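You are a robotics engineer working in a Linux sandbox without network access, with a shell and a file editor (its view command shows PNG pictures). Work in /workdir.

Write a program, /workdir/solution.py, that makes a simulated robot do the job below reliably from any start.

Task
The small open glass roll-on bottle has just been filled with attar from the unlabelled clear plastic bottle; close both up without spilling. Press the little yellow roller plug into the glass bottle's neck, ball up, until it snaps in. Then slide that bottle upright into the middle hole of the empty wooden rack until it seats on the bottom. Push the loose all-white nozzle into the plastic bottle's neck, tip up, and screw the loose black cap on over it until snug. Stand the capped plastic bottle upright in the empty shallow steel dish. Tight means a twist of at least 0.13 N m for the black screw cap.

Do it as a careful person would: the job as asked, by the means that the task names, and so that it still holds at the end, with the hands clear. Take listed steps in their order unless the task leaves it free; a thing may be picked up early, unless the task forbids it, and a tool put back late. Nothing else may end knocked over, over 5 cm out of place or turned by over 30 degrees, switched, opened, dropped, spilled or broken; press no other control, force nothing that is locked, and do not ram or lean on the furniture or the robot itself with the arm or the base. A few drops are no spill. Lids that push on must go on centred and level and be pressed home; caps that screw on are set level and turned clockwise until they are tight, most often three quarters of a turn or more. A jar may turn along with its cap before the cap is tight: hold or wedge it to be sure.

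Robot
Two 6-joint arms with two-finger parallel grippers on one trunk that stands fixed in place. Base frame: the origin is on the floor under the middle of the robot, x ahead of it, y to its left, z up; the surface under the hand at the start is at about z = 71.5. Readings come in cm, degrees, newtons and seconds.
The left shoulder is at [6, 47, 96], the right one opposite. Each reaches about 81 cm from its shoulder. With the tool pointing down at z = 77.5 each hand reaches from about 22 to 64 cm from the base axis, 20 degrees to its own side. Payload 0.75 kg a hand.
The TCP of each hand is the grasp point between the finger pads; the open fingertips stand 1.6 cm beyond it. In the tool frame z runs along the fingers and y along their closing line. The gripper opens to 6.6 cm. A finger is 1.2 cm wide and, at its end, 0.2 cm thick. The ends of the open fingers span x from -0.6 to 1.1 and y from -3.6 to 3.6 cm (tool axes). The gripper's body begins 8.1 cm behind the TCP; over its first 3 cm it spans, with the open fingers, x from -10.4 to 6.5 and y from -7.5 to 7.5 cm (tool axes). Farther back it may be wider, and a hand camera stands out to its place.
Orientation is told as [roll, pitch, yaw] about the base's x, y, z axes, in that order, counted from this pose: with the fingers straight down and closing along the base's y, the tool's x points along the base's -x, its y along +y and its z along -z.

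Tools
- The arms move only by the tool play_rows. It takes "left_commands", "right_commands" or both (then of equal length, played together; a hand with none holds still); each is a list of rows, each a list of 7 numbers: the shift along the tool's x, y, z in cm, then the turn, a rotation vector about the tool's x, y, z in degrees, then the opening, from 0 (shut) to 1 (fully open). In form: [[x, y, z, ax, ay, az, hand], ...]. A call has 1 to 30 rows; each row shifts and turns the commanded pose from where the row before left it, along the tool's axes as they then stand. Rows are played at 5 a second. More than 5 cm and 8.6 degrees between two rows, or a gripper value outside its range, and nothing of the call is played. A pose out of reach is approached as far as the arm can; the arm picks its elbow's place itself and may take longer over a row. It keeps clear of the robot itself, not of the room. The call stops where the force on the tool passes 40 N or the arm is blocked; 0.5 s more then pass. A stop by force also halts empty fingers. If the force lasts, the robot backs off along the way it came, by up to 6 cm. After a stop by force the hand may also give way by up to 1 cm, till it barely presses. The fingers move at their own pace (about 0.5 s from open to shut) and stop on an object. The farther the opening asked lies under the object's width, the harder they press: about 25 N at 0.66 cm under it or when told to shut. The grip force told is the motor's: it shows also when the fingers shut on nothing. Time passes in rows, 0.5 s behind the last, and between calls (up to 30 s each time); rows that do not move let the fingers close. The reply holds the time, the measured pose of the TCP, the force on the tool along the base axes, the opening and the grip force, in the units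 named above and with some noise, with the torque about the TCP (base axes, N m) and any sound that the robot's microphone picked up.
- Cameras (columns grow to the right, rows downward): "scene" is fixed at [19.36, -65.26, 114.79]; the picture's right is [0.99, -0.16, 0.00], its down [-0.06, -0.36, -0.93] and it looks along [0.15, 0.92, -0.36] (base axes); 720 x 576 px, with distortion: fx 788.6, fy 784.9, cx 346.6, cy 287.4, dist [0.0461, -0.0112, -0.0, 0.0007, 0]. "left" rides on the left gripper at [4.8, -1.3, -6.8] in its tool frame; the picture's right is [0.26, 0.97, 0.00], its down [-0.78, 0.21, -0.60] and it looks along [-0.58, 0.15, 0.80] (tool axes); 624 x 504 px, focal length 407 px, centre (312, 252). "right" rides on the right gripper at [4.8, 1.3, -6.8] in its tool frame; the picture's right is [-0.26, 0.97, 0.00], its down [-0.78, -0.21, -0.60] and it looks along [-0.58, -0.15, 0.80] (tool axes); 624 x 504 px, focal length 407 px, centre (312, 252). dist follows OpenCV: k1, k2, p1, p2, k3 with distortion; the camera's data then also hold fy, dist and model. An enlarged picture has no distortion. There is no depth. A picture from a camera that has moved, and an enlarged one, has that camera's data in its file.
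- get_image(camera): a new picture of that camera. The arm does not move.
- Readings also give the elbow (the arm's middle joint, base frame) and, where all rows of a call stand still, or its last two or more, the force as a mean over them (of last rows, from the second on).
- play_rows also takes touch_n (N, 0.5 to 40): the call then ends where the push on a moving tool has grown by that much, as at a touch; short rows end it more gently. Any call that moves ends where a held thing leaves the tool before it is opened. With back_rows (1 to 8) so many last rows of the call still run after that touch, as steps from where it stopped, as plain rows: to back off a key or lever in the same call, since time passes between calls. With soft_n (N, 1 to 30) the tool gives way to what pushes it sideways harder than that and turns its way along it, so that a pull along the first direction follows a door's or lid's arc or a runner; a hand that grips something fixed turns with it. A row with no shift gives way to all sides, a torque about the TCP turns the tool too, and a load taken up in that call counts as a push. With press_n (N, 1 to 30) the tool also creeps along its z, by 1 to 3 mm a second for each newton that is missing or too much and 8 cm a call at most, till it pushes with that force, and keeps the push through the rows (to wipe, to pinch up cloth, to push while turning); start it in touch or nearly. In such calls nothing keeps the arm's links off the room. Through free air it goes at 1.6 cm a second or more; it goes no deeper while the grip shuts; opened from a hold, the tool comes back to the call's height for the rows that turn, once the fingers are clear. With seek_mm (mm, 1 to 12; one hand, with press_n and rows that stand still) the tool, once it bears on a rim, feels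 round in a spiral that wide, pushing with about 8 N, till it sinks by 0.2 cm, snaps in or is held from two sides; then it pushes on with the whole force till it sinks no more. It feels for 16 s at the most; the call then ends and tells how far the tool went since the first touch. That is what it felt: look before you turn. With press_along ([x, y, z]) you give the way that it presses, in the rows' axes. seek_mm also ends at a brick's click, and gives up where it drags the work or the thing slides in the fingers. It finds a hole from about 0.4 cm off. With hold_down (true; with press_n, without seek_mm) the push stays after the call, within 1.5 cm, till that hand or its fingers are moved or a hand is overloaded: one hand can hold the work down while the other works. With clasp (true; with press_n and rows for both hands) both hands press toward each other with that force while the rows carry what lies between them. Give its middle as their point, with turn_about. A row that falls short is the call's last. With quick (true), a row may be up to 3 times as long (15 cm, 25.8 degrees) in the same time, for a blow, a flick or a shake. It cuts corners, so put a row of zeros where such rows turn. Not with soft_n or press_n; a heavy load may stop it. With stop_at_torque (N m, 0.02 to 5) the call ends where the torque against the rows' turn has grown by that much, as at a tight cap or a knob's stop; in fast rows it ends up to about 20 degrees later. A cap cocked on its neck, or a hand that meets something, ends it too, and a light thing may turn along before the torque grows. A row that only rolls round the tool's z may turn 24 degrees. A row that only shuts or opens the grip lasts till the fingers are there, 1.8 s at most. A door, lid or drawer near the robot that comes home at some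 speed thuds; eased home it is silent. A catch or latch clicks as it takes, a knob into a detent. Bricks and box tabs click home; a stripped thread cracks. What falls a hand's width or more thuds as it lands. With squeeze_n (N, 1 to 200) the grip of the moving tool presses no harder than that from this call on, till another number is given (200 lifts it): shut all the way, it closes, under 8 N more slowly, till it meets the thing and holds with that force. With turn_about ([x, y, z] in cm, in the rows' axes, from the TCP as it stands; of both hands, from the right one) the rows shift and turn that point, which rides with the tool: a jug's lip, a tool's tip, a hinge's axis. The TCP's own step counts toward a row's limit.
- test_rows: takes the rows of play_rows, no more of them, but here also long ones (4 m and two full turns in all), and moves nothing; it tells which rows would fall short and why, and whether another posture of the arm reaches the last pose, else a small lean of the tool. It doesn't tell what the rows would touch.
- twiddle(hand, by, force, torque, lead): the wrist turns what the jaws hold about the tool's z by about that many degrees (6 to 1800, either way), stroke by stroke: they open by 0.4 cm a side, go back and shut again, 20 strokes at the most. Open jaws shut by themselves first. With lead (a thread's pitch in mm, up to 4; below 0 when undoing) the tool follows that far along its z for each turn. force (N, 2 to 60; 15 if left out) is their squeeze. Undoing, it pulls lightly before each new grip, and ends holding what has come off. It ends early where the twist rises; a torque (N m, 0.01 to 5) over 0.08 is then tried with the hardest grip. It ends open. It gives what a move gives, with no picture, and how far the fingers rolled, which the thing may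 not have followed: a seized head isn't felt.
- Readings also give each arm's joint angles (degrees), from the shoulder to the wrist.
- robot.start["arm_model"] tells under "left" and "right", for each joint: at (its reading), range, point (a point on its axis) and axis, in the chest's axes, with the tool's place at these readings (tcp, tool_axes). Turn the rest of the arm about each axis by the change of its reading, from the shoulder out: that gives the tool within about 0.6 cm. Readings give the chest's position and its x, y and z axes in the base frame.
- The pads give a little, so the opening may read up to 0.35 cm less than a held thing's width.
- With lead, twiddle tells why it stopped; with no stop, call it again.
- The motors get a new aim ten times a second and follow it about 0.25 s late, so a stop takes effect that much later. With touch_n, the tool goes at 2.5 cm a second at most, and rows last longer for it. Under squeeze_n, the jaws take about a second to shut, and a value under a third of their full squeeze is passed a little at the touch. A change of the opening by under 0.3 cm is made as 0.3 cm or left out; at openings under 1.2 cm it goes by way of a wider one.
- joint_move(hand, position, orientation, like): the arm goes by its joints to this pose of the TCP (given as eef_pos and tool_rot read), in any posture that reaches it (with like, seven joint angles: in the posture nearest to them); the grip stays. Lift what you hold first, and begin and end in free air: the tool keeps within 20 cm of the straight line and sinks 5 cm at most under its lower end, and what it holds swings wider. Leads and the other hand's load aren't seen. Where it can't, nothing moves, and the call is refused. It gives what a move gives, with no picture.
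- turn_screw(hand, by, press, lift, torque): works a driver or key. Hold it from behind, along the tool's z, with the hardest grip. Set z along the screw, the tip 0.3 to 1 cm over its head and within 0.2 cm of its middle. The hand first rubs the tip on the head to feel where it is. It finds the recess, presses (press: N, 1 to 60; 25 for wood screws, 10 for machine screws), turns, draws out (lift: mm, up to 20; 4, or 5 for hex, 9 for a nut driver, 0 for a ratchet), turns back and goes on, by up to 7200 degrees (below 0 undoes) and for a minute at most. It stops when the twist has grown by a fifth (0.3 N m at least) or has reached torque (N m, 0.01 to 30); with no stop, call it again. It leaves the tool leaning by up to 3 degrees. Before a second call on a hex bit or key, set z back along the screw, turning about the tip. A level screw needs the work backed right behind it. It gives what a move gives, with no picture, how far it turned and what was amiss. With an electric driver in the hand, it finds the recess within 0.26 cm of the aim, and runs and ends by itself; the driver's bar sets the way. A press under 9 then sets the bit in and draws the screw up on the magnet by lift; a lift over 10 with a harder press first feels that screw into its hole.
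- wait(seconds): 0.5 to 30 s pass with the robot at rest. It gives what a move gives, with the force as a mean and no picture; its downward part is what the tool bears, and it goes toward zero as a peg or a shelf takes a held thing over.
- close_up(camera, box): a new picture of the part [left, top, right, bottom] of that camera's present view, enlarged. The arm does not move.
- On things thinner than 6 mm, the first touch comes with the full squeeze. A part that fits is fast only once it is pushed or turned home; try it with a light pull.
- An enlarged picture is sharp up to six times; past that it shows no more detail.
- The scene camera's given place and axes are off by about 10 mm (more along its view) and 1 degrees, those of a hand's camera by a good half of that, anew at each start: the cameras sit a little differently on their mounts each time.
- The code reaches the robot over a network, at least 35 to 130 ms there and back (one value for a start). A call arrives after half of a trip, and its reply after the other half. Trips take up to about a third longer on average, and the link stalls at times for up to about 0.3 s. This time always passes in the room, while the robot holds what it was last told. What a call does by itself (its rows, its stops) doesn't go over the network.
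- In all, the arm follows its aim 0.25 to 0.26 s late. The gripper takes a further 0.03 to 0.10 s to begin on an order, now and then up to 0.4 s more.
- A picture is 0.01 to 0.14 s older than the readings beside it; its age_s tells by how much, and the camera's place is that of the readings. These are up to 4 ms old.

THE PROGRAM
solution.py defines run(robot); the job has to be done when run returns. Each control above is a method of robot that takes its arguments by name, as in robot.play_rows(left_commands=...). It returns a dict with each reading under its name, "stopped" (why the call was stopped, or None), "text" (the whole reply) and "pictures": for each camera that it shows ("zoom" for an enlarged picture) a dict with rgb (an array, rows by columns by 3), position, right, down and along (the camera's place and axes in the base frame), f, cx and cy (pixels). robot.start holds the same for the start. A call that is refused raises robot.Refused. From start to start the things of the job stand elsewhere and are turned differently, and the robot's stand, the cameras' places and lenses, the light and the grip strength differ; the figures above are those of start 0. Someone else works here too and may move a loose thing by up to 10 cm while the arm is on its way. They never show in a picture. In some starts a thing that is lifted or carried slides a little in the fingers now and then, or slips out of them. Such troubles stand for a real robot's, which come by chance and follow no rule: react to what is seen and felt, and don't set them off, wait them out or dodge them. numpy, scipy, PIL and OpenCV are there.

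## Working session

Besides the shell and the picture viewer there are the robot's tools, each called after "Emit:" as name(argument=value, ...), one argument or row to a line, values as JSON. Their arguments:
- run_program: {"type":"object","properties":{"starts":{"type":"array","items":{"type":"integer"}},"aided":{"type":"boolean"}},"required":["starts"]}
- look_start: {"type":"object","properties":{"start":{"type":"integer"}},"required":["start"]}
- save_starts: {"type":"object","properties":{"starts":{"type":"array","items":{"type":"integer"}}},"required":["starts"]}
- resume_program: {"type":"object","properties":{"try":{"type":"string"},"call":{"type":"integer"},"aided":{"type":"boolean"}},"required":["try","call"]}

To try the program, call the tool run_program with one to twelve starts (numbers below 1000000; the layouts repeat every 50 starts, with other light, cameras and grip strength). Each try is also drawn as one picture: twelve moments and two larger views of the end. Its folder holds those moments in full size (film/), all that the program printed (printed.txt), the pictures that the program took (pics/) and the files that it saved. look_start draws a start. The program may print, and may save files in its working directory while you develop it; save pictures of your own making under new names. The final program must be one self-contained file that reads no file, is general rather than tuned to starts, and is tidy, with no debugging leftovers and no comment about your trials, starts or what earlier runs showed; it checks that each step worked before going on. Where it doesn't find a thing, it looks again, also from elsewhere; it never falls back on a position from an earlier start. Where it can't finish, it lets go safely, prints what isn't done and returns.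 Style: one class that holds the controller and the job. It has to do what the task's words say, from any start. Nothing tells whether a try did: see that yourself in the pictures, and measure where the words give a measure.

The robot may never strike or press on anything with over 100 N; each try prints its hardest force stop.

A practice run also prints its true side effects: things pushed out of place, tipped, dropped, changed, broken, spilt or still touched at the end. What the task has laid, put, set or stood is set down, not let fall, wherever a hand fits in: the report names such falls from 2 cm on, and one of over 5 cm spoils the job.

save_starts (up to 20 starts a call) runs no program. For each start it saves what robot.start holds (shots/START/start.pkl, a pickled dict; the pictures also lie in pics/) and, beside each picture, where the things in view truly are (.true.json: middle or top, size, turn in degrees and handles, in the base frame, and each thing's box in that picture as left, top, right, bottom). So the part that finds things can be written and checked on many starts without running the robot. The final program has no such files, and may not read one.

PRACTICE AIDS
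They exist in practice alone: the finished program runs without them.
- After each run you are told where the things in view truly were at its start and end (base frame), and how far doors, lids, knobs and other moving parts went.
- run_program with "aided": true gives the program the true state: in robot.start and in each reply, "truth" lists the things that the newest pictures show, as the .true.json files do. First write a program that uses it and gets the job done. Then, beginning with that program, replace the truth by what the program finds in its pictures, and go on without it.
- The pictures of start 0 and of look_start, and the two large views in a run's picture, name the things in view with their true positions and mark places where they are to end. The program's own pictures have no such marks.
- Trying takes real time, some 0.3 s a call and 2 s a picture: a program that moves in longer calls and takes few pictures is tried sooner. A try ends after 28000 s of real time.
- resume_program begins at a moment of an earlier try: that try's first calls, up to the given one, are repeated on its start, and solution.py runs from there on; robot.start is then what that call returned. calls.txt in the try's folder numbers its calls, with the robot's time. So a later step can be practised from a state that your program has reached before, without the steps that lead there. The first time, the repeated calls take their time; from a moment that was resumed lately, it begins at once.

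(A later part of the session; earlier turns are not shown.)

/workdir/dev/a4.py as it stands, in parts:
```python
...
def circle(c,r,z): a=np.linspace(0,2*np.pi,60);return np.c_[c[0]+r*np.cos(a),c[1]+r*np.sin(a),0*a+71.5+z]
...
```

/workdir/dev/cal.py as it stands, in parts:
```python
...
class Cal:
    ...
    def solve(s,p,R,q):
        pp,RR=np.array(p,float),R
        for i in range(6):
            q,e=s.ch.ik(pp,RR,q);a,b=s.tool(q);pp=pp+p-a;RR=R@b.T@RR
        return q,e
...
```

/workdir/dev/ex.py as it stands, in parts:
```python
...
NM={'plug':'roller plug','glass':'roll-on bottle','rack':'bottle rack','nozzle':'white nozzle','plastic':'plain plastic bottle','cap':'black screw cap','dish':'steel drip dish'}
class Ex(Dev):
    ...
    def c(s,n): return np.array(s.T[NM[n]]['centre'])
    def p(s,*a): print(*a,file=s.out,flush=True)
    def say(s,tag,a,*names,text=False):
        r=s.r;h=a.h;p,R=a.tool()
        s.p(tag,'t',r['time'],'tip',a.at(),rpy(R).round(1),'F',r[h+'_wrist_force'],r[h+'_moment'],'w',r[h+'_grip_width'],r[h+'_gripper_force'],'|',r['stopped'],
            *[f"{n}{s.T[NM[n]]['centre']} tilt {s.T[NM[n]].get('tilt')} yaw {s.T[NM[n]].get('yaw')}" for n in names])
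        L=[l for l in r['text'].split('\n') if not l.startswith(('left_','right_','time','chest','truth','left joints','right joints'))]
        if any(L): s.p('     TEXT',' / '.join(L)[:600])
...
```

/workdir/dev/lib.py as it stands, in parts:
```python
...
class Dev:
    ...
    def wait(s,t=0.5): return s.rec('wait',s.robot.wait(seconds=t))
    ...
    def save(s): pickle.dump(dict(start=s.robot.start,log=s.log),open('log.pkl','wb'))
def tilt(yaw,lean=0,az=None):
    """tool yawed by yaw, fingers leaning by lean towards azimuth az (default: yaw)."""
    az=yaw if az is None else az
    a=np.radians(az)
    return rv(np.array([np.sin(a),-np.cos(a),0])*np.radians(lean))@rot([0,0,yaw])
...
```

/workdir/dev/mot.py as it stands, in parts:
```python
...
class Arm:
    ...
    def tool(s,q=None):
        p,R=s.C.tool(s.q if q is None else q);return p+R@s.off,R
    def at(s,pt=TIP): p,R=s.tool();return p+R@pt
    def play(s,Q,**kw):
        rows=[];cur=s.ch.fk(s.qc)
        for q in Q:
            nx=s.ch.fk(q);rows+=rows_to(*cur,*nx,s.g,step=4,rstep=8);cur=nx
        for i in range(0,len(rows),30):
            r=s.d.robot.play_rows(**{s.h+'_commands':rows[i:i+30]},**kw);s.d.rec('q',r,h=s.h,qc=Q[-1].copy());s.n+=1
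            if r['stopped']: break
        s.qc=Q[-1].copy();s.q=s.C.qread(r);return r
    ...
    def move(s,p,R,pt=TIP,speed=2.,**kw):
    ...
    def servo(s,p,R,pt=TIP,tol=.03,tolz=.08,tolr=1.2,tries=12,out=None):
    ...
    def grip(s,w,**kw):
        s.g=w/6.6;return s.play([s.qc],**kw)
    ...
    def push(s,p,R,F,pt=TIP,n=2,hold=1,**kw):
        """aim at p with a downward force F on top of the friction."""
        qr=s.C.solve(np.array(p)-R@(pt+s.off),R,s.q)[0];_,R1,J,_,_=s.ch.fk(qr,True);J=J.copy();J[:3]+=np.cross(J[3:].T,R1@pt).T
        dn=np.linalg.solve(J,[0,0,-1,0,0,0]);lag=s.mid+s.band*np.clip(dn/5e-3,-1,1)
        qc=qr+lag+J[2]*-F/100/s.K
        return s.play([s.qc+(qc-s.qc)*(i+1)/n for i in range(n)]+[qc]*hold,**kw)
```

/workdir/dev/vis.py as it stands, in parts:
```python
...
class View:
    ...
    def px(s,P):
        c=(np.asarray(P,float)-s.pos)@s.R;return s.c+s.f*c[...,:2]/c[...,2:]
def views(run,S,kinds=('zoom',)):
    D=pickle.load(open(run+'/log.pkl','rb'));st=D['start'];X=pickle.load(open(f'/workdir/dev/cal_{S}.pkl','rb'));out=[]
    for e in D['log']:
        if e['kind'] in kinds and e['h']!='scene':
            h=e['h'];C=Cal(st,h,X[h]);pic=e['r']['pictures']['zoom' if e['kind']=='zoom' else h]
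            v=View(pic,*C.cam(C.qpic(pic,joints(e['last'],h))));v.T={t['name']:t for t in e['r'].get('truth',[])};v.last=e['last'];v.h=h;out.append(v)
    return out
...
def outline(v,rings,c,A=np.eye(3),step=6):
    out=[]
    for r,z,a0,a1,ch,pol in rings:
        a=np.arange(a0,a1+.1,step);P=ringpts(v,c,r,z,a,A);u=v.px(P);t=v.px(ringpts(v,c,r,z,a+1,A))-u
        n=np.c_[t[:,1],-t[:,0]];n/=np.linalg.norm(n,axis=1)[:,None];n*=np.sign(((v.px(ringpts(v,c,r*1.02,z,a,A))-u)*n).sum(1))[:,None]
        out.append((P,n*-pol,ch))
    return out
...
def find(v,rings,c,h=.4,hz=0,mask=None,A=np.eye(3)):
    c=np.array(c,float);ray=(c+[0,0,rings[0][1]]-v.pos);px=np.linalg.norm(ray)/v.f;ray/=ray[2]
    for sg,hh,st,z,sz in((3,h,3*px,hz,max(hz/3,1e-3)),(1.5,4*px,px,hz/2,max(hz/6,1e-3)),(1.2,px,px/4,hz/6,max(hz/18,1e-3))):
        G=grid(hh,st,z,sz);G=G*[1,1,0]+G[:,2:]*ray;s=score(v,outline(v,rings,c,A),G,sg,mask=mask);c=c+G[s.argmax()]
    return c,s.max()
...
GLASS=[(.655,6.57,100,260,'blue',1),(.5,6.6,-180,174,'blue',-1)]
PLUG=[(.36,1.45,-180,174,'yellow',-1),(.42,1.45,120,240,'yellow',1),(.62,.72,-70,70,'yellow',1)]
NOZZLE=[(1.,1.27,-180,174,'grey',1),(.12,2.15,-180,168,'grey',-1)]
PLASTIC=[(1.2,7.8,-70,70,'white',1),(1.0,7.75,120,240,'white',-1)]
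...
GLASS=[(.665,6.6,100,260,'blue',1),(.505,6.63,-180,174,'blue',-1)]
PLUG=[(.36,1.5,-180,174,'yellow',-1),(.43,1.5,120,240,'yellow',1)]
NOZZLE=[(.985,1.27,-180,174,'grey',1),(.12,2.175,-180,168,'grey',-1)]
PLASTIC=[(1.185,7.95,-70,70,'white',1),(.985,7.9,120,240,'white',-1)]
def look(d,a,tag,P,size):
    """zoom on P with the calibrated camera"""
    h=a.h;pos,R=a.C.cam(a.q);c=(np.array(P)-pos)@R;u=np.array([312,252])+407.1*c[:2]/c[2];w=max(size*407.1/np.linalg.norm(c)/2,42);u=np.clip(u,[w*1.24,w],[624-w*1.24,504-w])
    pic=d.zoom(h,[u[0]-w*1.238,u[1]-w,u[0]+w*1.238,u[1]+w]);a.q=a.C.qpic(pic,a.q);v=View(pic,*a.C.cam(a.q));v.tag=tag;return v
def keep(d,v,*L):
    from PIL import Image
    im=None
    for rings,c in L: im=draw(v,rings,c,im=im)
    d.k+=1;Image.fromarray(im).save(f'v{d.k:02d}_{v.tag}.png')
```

View /workdir/m1.png

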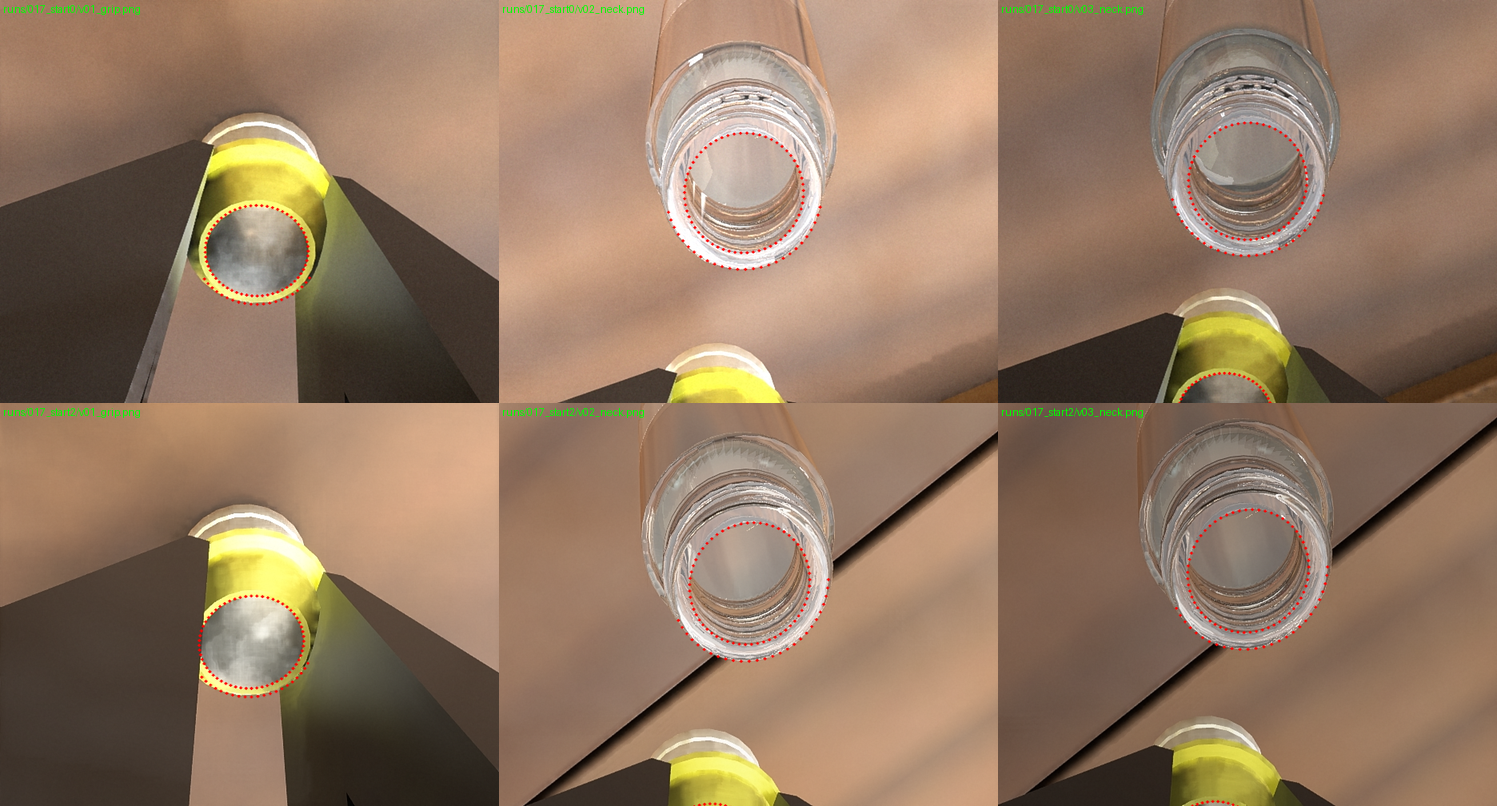

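```bash
cd /workdir && cat >> dev/mot.py <<'EOF'
    def aim(s,p,R,F,pt,q,down=1.):
        qr=s.C.solve(np.array(p)-R@(pt+s.off),R,q)[0];_,R1,J,_,_=s.ch.fk(qr,True);J=J.copy();J[:3]+=np.cross(J[3:].T,R1@pt).T
        dn=np.linalg.solve(J,[0,0,-1,0,0,0])
        return qr+s.mid+down*s.band*np.clip(dn/5e-3,-1,1)*[0,1,0,0,0,0]+J[2]*-F/100/s.K
EOF
cat > solution.py <<'EOF'
import sys; sys.path.insert(0,'/workdir/dev')
from ex import *
from vis import *
def run(robot):
    np.set_printoptions(precision=2)
    d=Ex(robot);h='left';S=0 if d.c('plug')[0]>40 else 2;rng=np.random.default_rng(S)
    d.jm('right',[25,-45,100],R0);R=tilt(-40 if S==0 else -55);pl=d.c('plug');gl=d.c('glass')
    d.jm(h,[pl[0],pl[1],88],R);a=Arm(d,h,S);a.grip(3.)
    a.move([pl[0],pl[1],75],R);a.servo([pl[0],pl[1],74],R,tol=.05,tolz=.3)
    a.move([pl[0],pl[1],72.7],R,speed=.5);a.servo([pl[0],pl[1],72.56],R,tol=.06,tolz=.05)
    a.grip(0);d.wait(.5);v=look(d,a,'grip',pl,3);c,s=find(v,PLUG,np.r_[pl[:2],71.5]);keep(d,v,(PLUG,c));p,R1=a.tool();pt=R1.T@(c-p);d.say('grip',a,'plug');d.p(pt,s)
    a.move([pl[0],pl[1],81],R,pt);g=np.r_[gl[:2],71.5];Rv=R
    for k,(th,off) in enumerate([(0,0),(0,0),(0,.1),(0,.1),(0,.2),(8,0),(8,0),(8,.1),(8,.1),(8,.2),(8,.2)]):
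        a.move(g+[0,0,7.6]-Rv[:,0]*1.,Rv,pt);d.wait(.5);v=look(d,a,'neck',g+[0,0,7.5],3.5);g,s=find(v,GLASS,g,.3);p,R1=a.tool();c,s2=find(v,PLUG,p+R1@pt,.1);keep(d,v,(GLASS,g),(PLUG,c))
        top=g+[0,0,6.6];u=Rv[:,0];T=rv(np.cross([0,0,1],u)*np.radians(th));R=T@Rv
        ph=rng.uniform(0,6.28);o=off*np.array([np.cos(ph),np.sin(ph),0])-u*.15*(th>0)
        a.move(top+o+[0,0,.6],R,pt,speed=.7);n,e=a.servo(top+o+[0,0,.35],R,pt,tol=.06,tolz=.15,tries=6)
        for i in range(3):
            a.play([a.aim(np.r_[(top+o)[:2],a.at(pt)[2]-.35],R,0,pt,a.q)]*2)
            if a.at(pt)[2]<top[2]+.16: break
        tr=[a.at(pt)-top];v=look(d,a,'touch',top+[0,0,.4],3);keep(d,v,(GLASS,g));bias=np.zeros(3)
        for i in range(5):
            if tr[-1][2]<-.25: break
            tg=top+[0,0,-.35]+u*.1*(th>0)*min(i,1)+bias
            a.play([a.aim(tg,R@rv([0,0,np.radians(w)]),0,pt,a.q) for w in (7,14,21,14,7,0,-7,-14,-21,-14,-7,0)]);tr.append(a.at(pt)-top)
            bias[:2]-=.5*(a.at(pt)-tg+bias)[:2]
        v=look(d,a,'end',top+[0,0,.4],3);keep(d,v,(GLASS,g))
        d.p(k,th,off,'g',g[:2],round(s,2),'pt',(R1.T@(c-p)-pt)[:2],'trace',*tr,'Fz',d.r[h+'_wrist_force'][2],d.T[NM['glass']]['tilt'],d.T[NM['plug']]['tilt'],d.r['stopped'])
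        a.move(a.at(pt)+[0,0,1.5],R,pt,speed=.5)
    d.save()
EOF
```

```text
(no output)
```

Emit:
run_program(
  starts=[0,2],
  aided=true,
)

```text
start 0: the program ran to its end; ended at 168 s after 159 calls; force stops 0; side effects: vial/roller was not pressed home; picture: runs/018_start0/film.png
truly, at the start (base frame, cm): roller plug middle [43.0, 11.0, 72.3], turned -90.0 degrees; roll-on bottle middle [44.4, 16.1, 74.8], turned 35.0 degrees; third rack hole top [53.0, 11.0, 72.3], turned -90.0 degrees; plain plastic bottle middle [30.7, 6.2, 76.1], turned 74.0 degrees; steel drip dish middle [49.5, -6.0, 72.4], turned -90.0 degrees; black screw cap middle [38.0, -11.0, 72.8], turned -90.0 degrees; white nozzle middle [38.0, 15.0, 72.6], turned -90.0 degrees; bottle rack middle [53.0, 11.0, 73.0], turned -90.0 degrees; tester card middle [58.0, -14.0, 71.5], turned -95.0 degrees; felt pen middle [56.4, 26.1, 71.9], turned 8.0 degrees; syringe middle [63.5, 27.2, 72.4], turned -96.0 degrees; syringe plunger middle [63.4, 25.4, 72.4], slid to -0.0 (shut 0.0, open 5.8); gold cap middle [55.0, 50.2, 73.0], turned -90.0 degrees; small glass beaker middle [59.0, -28.0, 74.4], turned -90.0 degrees; gold cap middle [57.5, 51.0, 73.0], turned -90.0 degrees; gold cap middle [56.0, 53.1, 73.0], turned -90.0 degrees
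truly, at the end (base frame, cm): roller plug middle [49.2, 20.7, 72.1], turned -81.0 degrees; roll-on bottle middle [44.8, 15.9, 74.8], turned 26.0 degrees; third rack hole top [53.0, 11.0, 72.3], turned -90.0 degrees; plain plastic bottle middle [30.7, 6.2, 76.1], turned 74.0 degrees; steel drip dish middle [49.5, -6.0, 72.4], turned -90.0 degrees; bottle rack middle [53.0, 11.0, 73.0], turned -90.0 degrees; felt pen middle [56.4, 26.1, 71.9], turned 8.0 degrees; syringe plunger middle [63.4, 25.4, 72.4], slid to -0.0 (shut 0.0, open 5.8); syringe middle [63.5, 27.2, 72.4], turned -96.0 degrees; black screw cap middle [38.0, -11.0, 72.8], turned -90.0 degrees; tester card middle [36.0, -50.0, 71.5], turned -90.0 degrees; tester card middle [58.0, -14.0, 71.5], turned -95.0 degrees; gold cap middle [55.0, 50.2, 73.0], turned -90.0 degrees; steel cap dish middle [57.5, 51.0, 72.3], turned -90.0 degrees; gold cap middle [56.0, 53.1, 73.0], turned -90.0 degrees; kitchen scale tare button middle [54.9, -61.0, 73.4], slid to -0.0 (shut 0.0, open 0.2)
truly, parts that move: syringe plunger slides from 0 (shut) to 58 (open) mm: -0 at the start, -0 to -0 on the way, -0 at the end; kitchen scale tare button slides from 0 (shut) to 2 (open) mm: -0 at the start, -0 to -0 on the way, -0 at the end
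jm right [ 25 -45 100] [0. 0. 0.] -> [25.02, -44.92, 99.73] [0.0, 1.1, 0.0] [8.5, 3.2, 5.2] 2.1 None
jm left [43. 11. 88.] [  0.   0. -40.] -> [42.6, 11.51, 87.31] [0.2, 1.5, -39.5] [-14.1, 13.4, -0.3] 3.5 None

start 2: the program ran to its end; ended at 229 s after 185 calls; force stops 0; side effects: vial/roller is still touched; picture: runs/018_start2/film.png
truly, at the start (base frame, cm): roller plug middle [38.0, 11.0, 72.3], turned -90.0 degrees; roll-on bottle middle [31.4, 4.3, 74.8], turned -174.0 degrees; third rack hole top [48.0, 11.0, 72.3], turned -90.0 degrees; plain plastic bottle middle [28.3, -2.3, 76.1], turned 171.0 degrees; steel drip dish middle [44.1, -6.0, 72.4], turned 89.0 degrees; black screw cap middle [33.0, -11.0, 72.8], turned -90.0 degrees; white nozzle middle [33.0, 15.0, 72.6], turned -90.0 degrees; tester card middle [53.0, -14.0, 71.5], turned -95.0 degrees; small glass beaker middle [54.0, -28.0, 74.4], turned -90.0 degrees; bottle rack middle [48.0, 11.0, 73.0], turned -90.0 degrees; small steel funnel middle [64.0, -23.5, 73.5], turned -90.0 degrees
truly, at the end (base frame, cm): roller plug middle [30.9, 4.6, 80.0], turned -102.0 degrees; roll-on bottle middle [31.1, 4.2, 74.8], turned -165.0 degrees; third rack hole top [48.0, 11.0, 72.3], turned -90.0 degrees; plain plastic bottle middle [28.3, -2.3, 76.1], turned 171.0 degrees; steel drip dish middle [44.1, -6.0, 72.4], turned 89.0 degrees; white nozzle middle [33.0, 15.0, 72.6], turned -90.0 degrees; black screw cap middle [33.0, -11.0, 72.8], turned -90.0 degrees; bottle rack middle [48.0, 11.0, 73.0], turned -90.0 degrees; tester card middle [31.0, -50.0, 71.5], turned -90.0 degrees; tester card middle [53.0, -14.0, 71.5], turned -95.0 degrees; felt pen middle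 [51.4, 26.1, 71.9], turned 8.0 degrees; syringe plunger middle [58.4, 25.3, 72.4], slid to -0.0 (shut 0.0, open 5.8); syringe middle [58.6, 27.2, 72.4], turned -96.0 degrees; kitchen scale tare button middle [49.9, -61.0, 73.4], slid to -0.0 (shut 0.0, open 0.2); small glass beaker middle [54.0, -28.0, 74.4], turned -90.0 degrees; sponge middle [56.0, -39.5, 72.8]
truly, parts that move: kitchen scale tare button slides from 0 (shut) to 2 (open) mm: -0 at the start, -0 to -0 on the way, -0 at the end; syringe plunger slides from 0 (shut) to 58 (open) mm: -0 at the start, -0 to -0 on the way, -0 at the end
jm right [ 25 -45 100] [0. 0. 0.] -> [25.07, -44.92, 99.69] [-0.2, 1.2, -0.1] [12.7, 4.0, 5.4] 2.1 None
jm left [38. 11. 88.] [  0.   0. -55.] -> [37.87, 10.97, 87.84] [-0.2, 0.5, -54.9] [2.2, -3.7, 5.3] 3.8 None
```

```bash
cd /workdir && cat runs/018_start?/o.txt | sed 's/  */ /g' | cut -c1-260
```

```text
grip t 12.1 tip [42.96 11.11 72.51] [ 0.1 0.1 -40. ] F [-0.5, 0.7, 0.9] [-0.19, -0.16, -0.05] w 0.85 25.1 | None plug[43.0, 11.0, 72.3] tilt 0 yaw -90.0
[ 0.23 -0.02 2.69] 0.8761696031618449
0 0 0 g [44.4 16.08] 0.86 pt [-0. 0.01] trace [0.02 0.04 0.13] [-0.13 0.13 -0.63] Fz 2.4 2 1 None
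1 0 0 g [44.25 16.3 ] 0.83 pt [-0.01 0.02] trace [ 0.05 -0.1 0.09] [-0.09 0.11 -0.38] Fz 3.5 2 0 None
2 0 0.1 g [44.31 16.28] 0.83 pt [-0.01 0.01] trace [0.07 0.05 0.07] [-0.19 0.1 -0.65] Fz 1.1 1 2 None
3 0 0.1 g [44.18 16.4 ] 0.86 pt [-0.02 0.01] trace [-0.02 0. -0.06] [-0.18 0.09 -0.58] Fz 3.3 1 1 None
4 0 0.2 g [44.05 16.49] 0.87 pt [-0.02 0.01] trace [-0. -0.07 0.05] [-0.12 0.11 -0.41] Fz 3.1 2 1 None
5 8 0 g [44.05 16.47] 0.87 pt [-0. 0.01] trace [ 0.05 -0.13 0.02] [-0.08 0.04 -0.52] Fz 2.9 5 7 None
6 8 0 g [44.34 16.27] 0.55 pt [-0.01 0.01] trace [ 0.13 -0.1 -0.04] [ 0.02 0.03 -0.6 ] Fz 3.3 10 7 None
7 8 0.1 g [44.12 16.46] 0.87 pt [-0.01 0.01] trace [ 0.01 -0.2 0.01] [ 0.2 -0.25 -0.02] [ 0.15 -0.1 -0.05] [-0.38 0.25 -0.59] Fz 4.5 11 8 None
8 8 0.1 g [44.23 16.26] 0.85 pt [-0.01 0.01] trace [ 0.05 -0.13 0.12] [-0.05 0.06 -0.4 ] Fz 4.2 1 9 None
9 8 0.2 g [44.24 16.28] 0.9 pt [0.01 0. ] trace [ 0.23 -0.26 0.12] [ 0.16 -0.2 -0.08] [-0.27 0.2 -0.51] Fz 3.8 10 8 None
10 8 0.2 g [44.17 16.34] 0.16 pt [-0. 0.01] trace [ 0.26 -0.31 0.43] [ 0. -0.04 -0.1 ] [-0.05 0.08 -0.21] [-0.06 0.07 -0.21] [-0.03 0.07 -0.2 ] [-0.03 0.09 -0.2 ] Fz 0.6 0 80 None
grip t 29.9 tip [38. 10.97 72.63] [ -0. -0.1 -54.9] F [2.1, -2.0, 0.0] [-0.28, -0.21, -0.02] w 0.84 33.2 | None plug[37.9, 11.0, 72.3] tilt 0 yaw -90.0
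[ 0.41 -0.01 2.81] 0.812518552449257
0 0 0 g [31.42 4.3 ] 0.83 pt [-0.01 0.01] trace [-0.08 -0.08 0.04] [ 0.09 -0.28 -0.06] [ 0.11 -0.07 -0.04] [ 0.04 0.02 -0.06] [-0.09 0.33 -0.43] Fz 3.2 2 0 None
1 0 0 g [31.42 4.33] 0.83 pt [-0.01 0.01] trace [-0.06 0.01 -0.06] [-0.13 0.15 -0.48] Fz 3.2 0 1 None
2 0 0.1 g [31.4 4.33] 0.84 pt [-0.02 0.01] trace [ 0.02 -0.11 0.12] [-0.02 -0.26 -0.02] [-0. -0.17 0.01] [ 0.02 -0.07 -0.03] [-0.02 -0.01 -0.03] [-0.07 -0.02 -0.04] Fz 11.2 0 1 None
3 0 0.1 g [31.24 4.23] 0.83 pt [ 0.04 -0.02] trace [0.12 0.05 0.08] [ 0.16 -0.24 0.05] [-0.02 -0.08 -0.06] [-0.24 0.2 -0.47] Fz 2.4 3 1 None
4 0 0.2 g [31.21 4.3 ] 0.83 pt [ 0.02 -0.01] trace [-0.2 -0.08 0.02] [-0.03 -0.08 0.01] [-0.04 0.1 -0.38] Fz 2.9 1 0 None
5 8 0 g [31.19 4.29] 0.87 pt [ 0.01 -0.01] trace [ 0.08 -0.2 0.03] [-0.1 -0.09 -0.32] Fz 4.1 1 11 None
6 8 0 g [31.18 4.29] 0.85 pt [0.02 0. ] trace [ 0.17 -0.27 0.1 ] [ 0.32 -0.31 0.01] [ 0.11 -0.21 -0.01] [-0.25 0.28 -0.42] Fz 5.6 2 14 None
7 8 0.1 g [31.05 4.24] 0.87 pt [ 0.02 -0. ] trace [ 0.29 -0.21 0. ] [ 0.34 -0.32 0.01] [ 0.08 -0.07 -0.05] [-0.25 0.3 -0.39] Fz 4.2 3 14 None
8 8 0.1 g [31.05 4.24] 0.87 pt [ 0.02 -0. ] trace [ 0.01 -0. -0.07] [ 0.16 -0.19 -0.05] [-0.12 0.1 -0.35] Fz 3.9 1 17 None
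9 8 0.2 g [31.04 4.22] 0.87 pt [ 0.02 -0. ] trace [-0.04 -0.27 -0.01] [ 0.11 -0.29 -0.03] [-0.07 0.2 -0.29] Fz 3.2 0 18 None
10 8 0.2 g [31.08 4.22] 0.84 pt [ 0.03 -0. ] trace [-0.01 -0.37 0. ] [ 0.1 -0.36 -0.01] [-0.03 -0. -0.14] [-0.11 0.17 -0.37] Fz 5.7 0 20 None
```

```bash
cd /workdir
cat > dev/a9.py <<'EOF'
from vis import *
from PIL import Image
V=views('runs/008_start0',0)
for i,v in enumerate(V):
    best=None
    for n,t in v.T.items():
        u=v.px(t['centre']);e=np.linalg.norm(u-[312,252])
        if best is None or e<best[0]: best=(e,n,t)
    if best:
        d=v.pos-best[2]['centre'];print(i,v.h,best[1],round(best[0]),'elev',np.degrees(np.arctan2(d[2],np.hypot(*d[:2]))).round(),'dist',np.linalg.norm(d).round(1),round(v.f))
EOF
python3 dev/a9.py
```

```text
Traceback (most recent call last):
  File "/workdir/dev/a9.py", line 7, in <module>
    u=v.px(t['centre']);e=np.linalg.norm(u-[312,252])
           ~^^^^^^^^^^
KeyError: 'centre'
```

```bash
cd /workdir && sed -i "s/for n,t in v.T.items():/for n,t in [x for x in v.T.items() if 'centre' in x[1]]:/" dev/a9.py && python3 dev/a9.py
```

```text
0 right steel drip dish 197 elev 53.0 dist 27.9 705
1 right steel drip dish 197 elev 53.0 dist 28.0 705
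2 right steel drip dish 196 elev 53.0 dist 28.0 705
3 right steel drip dish 199 elev 53.0 dist 28.1 705
4 right steel drip dish 198 elev 54.0 dist 28.1 705
5 right black screw cap 4 elev 46.0 dist 20.1 2031
6 left white nozzle 9 elev 39.0 dist 24.0 2442
7 left roller plug 9 elev 31.0 dist 29.4 2442
8 left roll-on bottle 11 elev 29.0 dist 26.3 1628
9 left bottle rack 33 elev 24.0 dist 36.0 2442
10 left roller plug 6 elev 46.0 dist 20.4 2442
11 left roll-on bottle 6 elev 43.0 dist 18.0 1221
12 left roll-on bottle 264 elev 43.0 dist 18.0 2442
13 left plain plastic bottle 7 elev 35.0 dist 23.5 1016
14 left black screw cap 151 elev 24.0 dist 41.4 2442
```

```bash
cd /workdir && cat > dev/a9.py <<'EOF'
from vis import *
from PIL import Image
V=views('runs/008_start0',0);A=views('runs/016_start0',0);B=views('runs/016_start2',2)
def crop(v,name,L,z,half,fit):
    c=np.r_[v.T[name]['centre'][:2],71.5];c=find(v,fit,c,.3)[0];u=v.px(c+[0,0,z]);k=260/(half*v.f/np.linalg.norm(v.pos-c-[0,0,z]))
    im=cv2.warpAffine(v.rgb,np.array([[k,0,260-k*u[0]],[0,k,260-k*u[1]]]),(520,520),flags=cv2.INTER_CUBIC)
    for P,n,ch in outline(v,L,c,step=15):
        for p in (v.px(P)-u)*k+260: cv2.circle(im,(int(p[0]*16),int(p[1]*16)),24,(255,0,0),-1,cv2.LINE_AA,4)
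    return im
P=[(.36,1.45,-180,174,'yellow',-1),(.43,1.45,120,240,'yellow',1),(.62,.82,-90,90,'yellow',1),(.48,0,-90,90,'grey',1)]
F=[(.62,.72,-70,70,'yellow',1)]
G=[(.665,6.57,100,260,'blue',1),(.505,6.6,-180,174,'blue',-1),(.9,5.2,-90,90,'blue',1),(.9,0,-90,90,'blue',1)]
ims=[crop(V[7],'roller plug',P,.8,1.,[(.36,1.45,-80,80,'yellow',-1)]),crop(V[10],'roller plug',P,.8,1.,[(.36,1.45,-80,80,'yellow',-1)]),crop(B[8],'roller plug',P,.8,1.,P[:2]),
 crop(V[12],'roll-on bottle',G,6,1.3,G[:2]),crop(V[8],'roll-on bottle',G,6,1.3,G[:2]),crop(V[6],'white nozzle',NOZZLE+[(.92,0,-90,90,'grey',1)],1,1.5,NOZZLE)]
Image.fromarray(np.vstack([np.hstack(ims[:3]),np.hstack(ims[3:])])).save('m1.png')
EOF
python3 dev/a9.py
```

```text
(no output)
```

View /workdir/m1.png

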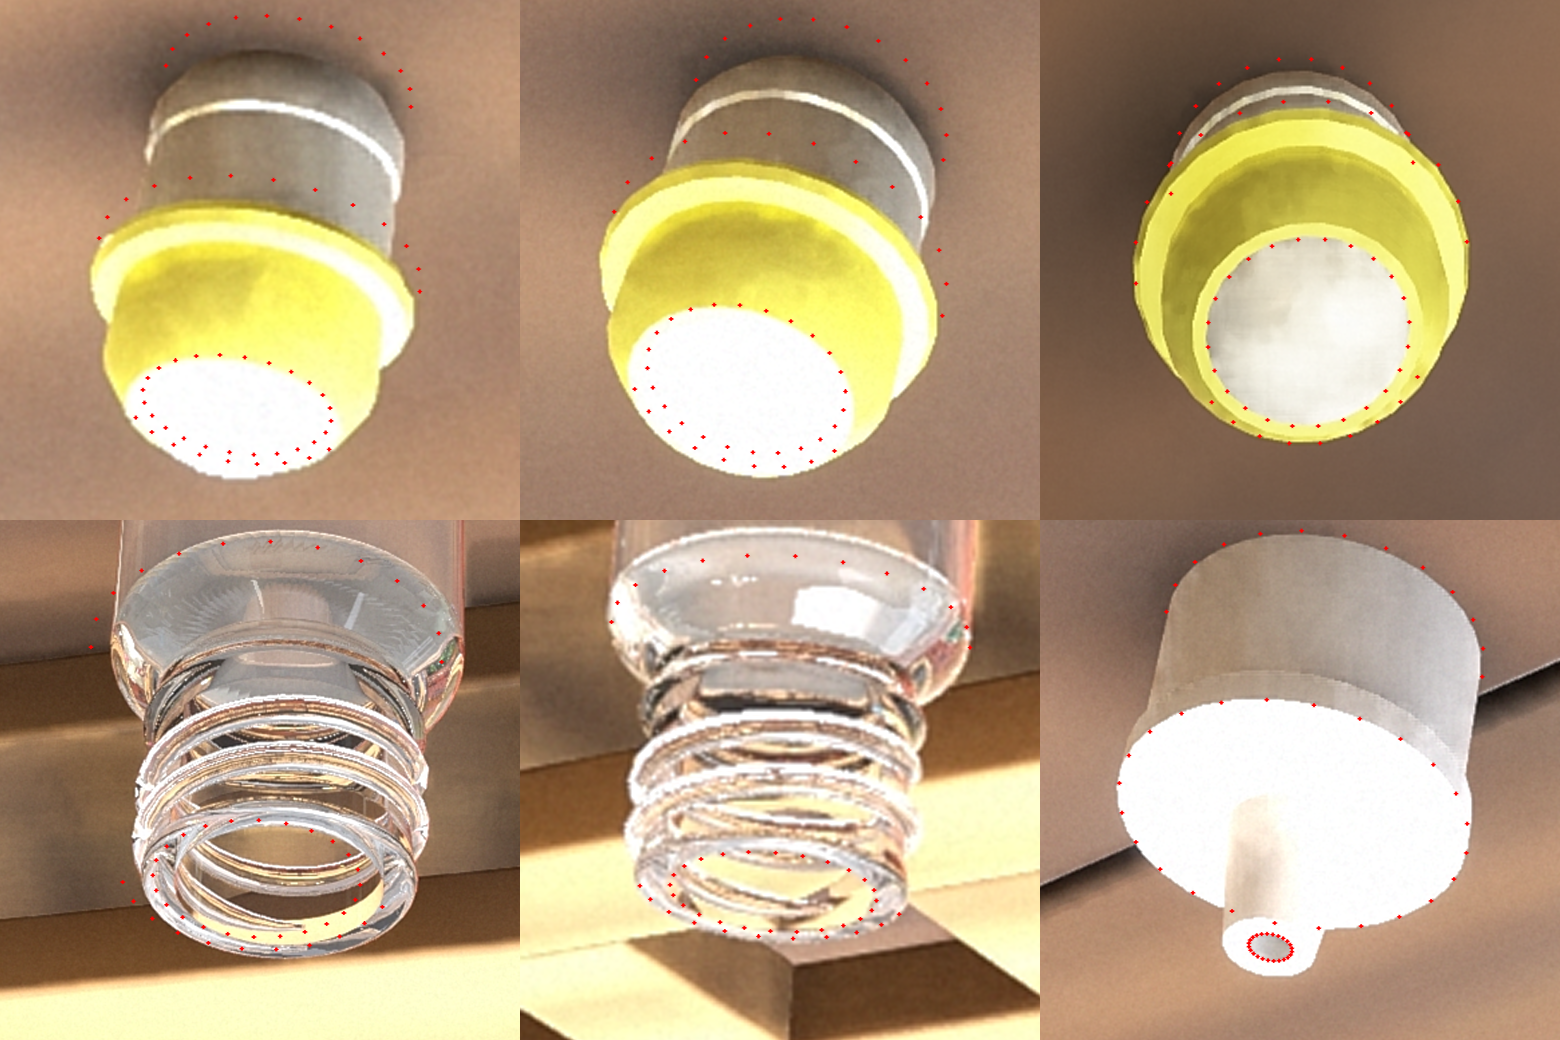

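```bash
cd /workdir
cat >> dev/vis.py <<'EOF'
GLASS=[(.665,6.57,100,260,'blue',1),(.505,6.6,-180,174,'blue',-1)]
PLUG=[(.36,1.35,-180,174,'yellow',-1),(.43,1.35,120,240,'yellow',1),(.62,.76,-40,40,'yellow',1)]
def pick(d,a,name,rings,R,z,w=3.):
    pl=d.c(name);a.move([pl[0],pl[1],84],R);a.grip(w)
    a.move([pl[0],pl[1],z+2.5],R);a.servo([pl[0],pl[1],z+1.5],R,tol=.06,tolz=.3)
    a.move([pl[0],pl[1],z+.15],R,speed=.5);a.servo([pl[0],pl[1],z],R,tol=.06,tolz=.06)
    a.grip(0);d.wait(.5);v=look(d,a,'grip',pl,3.5);c,s=find(v,rings,np.r_[pl[:2],71.5]);keep(d,v,(rings,c));p,R1=a.tool();pt=R1.T@(c-p);d.say('grip',a,name);d.p(pt,s);return pt
def insert(d,a,names,rings,H,R,pt,FF,size=3.5):
    g=np.r_[d.c(names[1])[:2],71.5]
    a.move(np.r_[a.at(pt)[:2],84],R,pt);a.move(g+[0,0,H+3],R,pt)
    a.move(g+[0,0,H+1]-R[:,0]*size*.3,R,pt);d.wait(.5);v=look(d,a,'neck',g+[0,0,H],size);g,s=find(v,rings,g,.3);keep(d,v,(rings,g));top=g+[0,0,H];d.p('neck',g,s)
    a.move(top+[0,0,.6],R,pt,speed=.7);a.servo(top+[0,0,.35],R,pt,tol=.06,tolz=.15,tries=6)
    for i in range(3):
        a.play([a.aim(np.r_[top[:2],a.at(pt)[2]-.35],R,0,pt,a.q)]*2)
        if a.at(pt)[2]<top[2]+.16: break
    tr=[a.at(pt)-top];bias=np.zeros(3)
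    for i in range(6):
        if tr[-1][2]<-.3: break
        tg=top+[0,0,-.35]+bias
        a.play([a.aim(tg,R@rv([0,0,np.radians(w)]),0,pt,a.q) for w in (7,14,21,14,7,0,-7,-14,-21,-14,-7,0)]);tr.append(a.at(pt)-top);bias[:2]-=.5*(a.at(pt)-tg+bias)[:2]
    d.p('trace',*tr);v=look(d,a,'in',top,size);keep(d,v,(rings,g))
    for F in FF:
        a.push(np.r_[top[:2],a.at(pt)[2]-.2],R,F,pt);d.say('F%d %s'%(F,a.at(pt)-top),a,*names)
    v=look(d,a,'home',top,size);keep(d,v,(rings,g))
    a.push(np.r_[top[:2],a.at(pt)[2]],R,0,pt,n=3);a.grip(3);a.move(top+[0,0,2],R,pt,speed=1);d.wait(.5);v=look(d,a,'end',top,size);keep(d,v,(rings,g));d.say('end',a,*names);return g
EOF
cat > solution.py <<'EOF'
import sys; sys.path.insert(0,'/workdir/dev')
from ex import *
from vis import *
def run(robot):
    np.set_printoptions(precision=2)
    d=Ex(robot);h='left';S=0 if d.c('plug')[0]>40 else 2
    d.jm('right',[25,-45,100],R0);R=tilt(-40 if S==0 else -55);pl=d.c('plug')
    d.jm(h,[pl[0],pl[1],88],R);a=Arm(d,h,S)
    pt=pick(d,a,'plug',PLUG,R,72.56)
    g=insert(d,a,('plug','glass'),GLASS,6.6,R,pt,(0,2,5,8,11,14,17,20))
    a.move(g+[0,0,5],R,speed=1);a.servo(g+[0,0,4.],R,tol=.06,tolz=.15);a.grip(0,squeeze_n=20);d.wait(.5);d.say('bottle',a,'glass');p,R1=a.tool();pt=R1.T@(g-p)
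    a.move(g+[0,0,5],R,pt);hole=np.r_[d.c('rack')[:2],74.6];R2=tilt(-40);a.move(hole+[0,0,1.5],R2,pt);a.servo(hole+[0,0,.5],R2,pt,tol=.05,tolz=.2);d.say('over',a,'glass');v=look(d,a,'hole',hole,6);keep(d,v,([(.9,0,-90,90,'blue',1)],a.at(pt)))
    for z in(-.5,-1.4,-2.2,-2.5):
        a.move(hole+[0,0,z],R2,pt,speed=.5);d.say('slide %s'%(a.at(pt)-hole),a,'glass')
    a.grip(3.5,squeeze_n=200);a.move(hole+[0,0,4],R2,pt,speed=1);d.say('racked',a,'glass','plug')
    pt=pick(d,a,'nozzle',NOZZLE,R,72.95)
    g=insert(d,a,('nozzle','plastic'),PLASTIC,9.15,R,pt,(0,0,2,5,8,11,14,17,20),5)
    a.move([25,30,95],R)
    d.save()
EOF
```

```text
(no output)
```

Emit:
run_program(
  starts=[0,2],
  aided=true,
)

```text
start 0: the program ran to its end; ended at 126 s after 114 calls; force stops 0; side effects: none; picture: runs/019_start0/film.png
truly, at the start (base frame, cm): roller plug middle [43.0, 11.0, 72.3], turned -90.0 degrees; roll-on bottle middle [44.4, 16.1, 74.8], turned 35.0 degrees; third rack hole top [53.0, 11.0, 72.3], turned -90.0 degrees; plain plastic bottle middle [30.7, 6.2, 76.1], turned 74.0 degrees; steel drip dish middle [49.5, -6.0, 72.4], turned -90.0 degrees; black screw cap middle [38.0, -11.0, 72.8], turned -90.0 degrees; white nozzle middle [38.0, 15.0, 72.6], turned -90.0 degrees; bottle rack middle [53.0, 11.0, 73.0], turned -90.0 degrees; tester card middle [58.0, -14.0, 71.5], turned -95.0 degrees; felt pen middle [56.4, 26.1, 71.9], turned 8.0 degrees; syringe middle [63.5, 27.2, 72.4], turned -96.0 degrees; syringe plunger middle [63.4, 25.4, 72.4], slid to -0.0 (shut 0.0, open 5.8); gold cap middle [55.0, 50.2, 73.0], turned -90.0 degrees; small glass beaker middle [59.0, -28.0, 74.4], turned -90.0 degrees; gold cap middle [57.5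, 51.0, 73.0], turned -90.0 degrees; gold cap middle [56.0, 53.1, 73.0], turned -90.0 degrees
truly, at the end (base frame, cm): roller plug middle [53.1, 10.9, 78.9], turned -90.0 degrees; roll-on bottle middle [53.1, 10.9, 75.6], turned 34.0 degrees; third rack hole top [53.0, 10.9, 72.3], turned -90.0 degrees; plain plastic bottle middle [30.7, 6.1, 76.1], turned 75.0 degrees; steel drip dish middle [49.5, -6.0, 72.4], turned -90.0 degrees; white nozzle middle [30.7, 6.1, 80.7], turned -75.0 degrees; tester card middle [36.0, -50.0, 71.5], turned -90.0 degrees; felt pen middle [56.4, 26.1, 71.9], turned 8.0 degrees; bottle rack middle [53.0, 10.9, 73.0], turned -90.0 degrees; kitchen scale tare button middle [54.9, -61.0, 73.4], slid to -0.0 (shut 0.0, open 0.2); gold cap middle [55.0, 50.2, 73.0], turned -90.0 degrees
truly, parts that move: syringe plunger slides from 0 (shut) to 58 (open) mm: -0 at the start, -0 to -0 on the way, -0 at the end; kitchen scale tare button slides from 0 (shut) to 2 (open) mm: -0 at the start, -0 to -0 on the way, -0 at the end
jm right [ 25 -45 100] [0. 0. 0.] -> [25.05, -44.92, 99.78] [0.0, 1.1, 0.1] [8.5, 3.1, 5.2] 2.1 None
jm left [43. 11. 88.] [  0.   0. -40.] -> [42.62, 11.53, 87.31] [0.1, 1.5, -39.6] [-14.2, 13.3, -0.3] 3.5 None

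start 2: the program ran to its end; ended at 133 s after 107 calls; force stops 1, the hardest at 40 N; side effects: none; picture: runs/019_start2/film.png
truly, at the start (base frame, cm): roller plug middle [38.0, 11.0, 72.3], turned -90.0 degrees; roll-on bottle middle [31.4, 4.3, 74.8], turned -174.0 degrees; third rack hole top [48.0, 11.0, 72.3], turned -90.0 degrees; plain plastic bottle middle [28.3, -2.3, 76.1], turned 171.0 degrees; steel drip dish middle [44.1, -6.0, 72.4], turned 89.0 degrees; black screw cap middle [33.0, -11.0, 72.8], turned -90.0 degrees; white nozzle middle [33.0, 15.0, 72.6], turned -90.0 degrees; tester card middle [53.0, -14.0, 71.5], turned -95.0 degrees; small glass beaker middle [54.0, -28.0, 74.4], turned -90.0 degrees; bottle rack middle [48.0, 11.0, 73.0], turned -90.0 degrees; small steel funnel middle [64.0, -23.5, 73.5], turned -90.0 degrees
truly, at the end (base frame, cm): roller plug middle [37.0, 12.6, 72.4], turned -100.0 degrees; roll-on bottle middle [40.3, 12.0, 72.4], turned -99.0 degrees; third rack hole top [48.0, 11.0, 72.3], turned -90.0 degrees; plain plastic bottle middle [29.1, -3.6, 76.1], turned -179.0 degrees; steel drip dish middle [44.1, -6.0, 72.4], turned 89.0 degrees; tester card middle [31.0, -50.0, 71.5], turned -90.0 degrees; felt pen middle [51.4, 26.1, 71.9], turned 8.0 degrees; white nozzle middle [29.1, -3.6, 80.7], turned -89.0 degrees; bottle rack middle [48.0, 11.0, 73.0], turned -90.0 degrees; kitchen scale tare button middle [49.9, -61.0, 73.4], slid to -0.0 (shut 0.0, open 0.2); sponge middle [56.0, -39.5, 72.8]; small glass beaker middle [54.0, -28.0, 74.4], turned -90.0 degrees; syringe middle [58.6, 27.2, 72.4], turned -96.0 degrees; syringe plunger middle [58.4, 25.3, 72.4], slid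 to -0.0 (shut 0.0, open 5.8); gold cap middle [52.5, 51.0, 73.0], turned -90.0 degrees; black screw cap middle [33.0, -11.0, 72.8], turned -90.0 degrees
truly, parts that move: kitchen scale tare button slides from 0 (shut) to 2 (open) mm: -0 at the start, -0 to -0 on the way, -0 at the end; syringe plunger slides from 0 (shut) to 58 (open) mm: -0 at the start, -0 to -0 on the way, -0 at the end
jm right [ 25 -45 100] [0. 0. 0.] -> [25.07, -44.88, 99.74] [-0.2, 1.2, 0.0] [12.7, 4.0, 5.4] 2.1 None
jm left [38. 11. 88.] [  0.   0. -55.] -> [37.87, 10.97, 87.84] [-0.2, 0.5, -54.9] [2.2, -3.7, 5.3] 3.8 None
```

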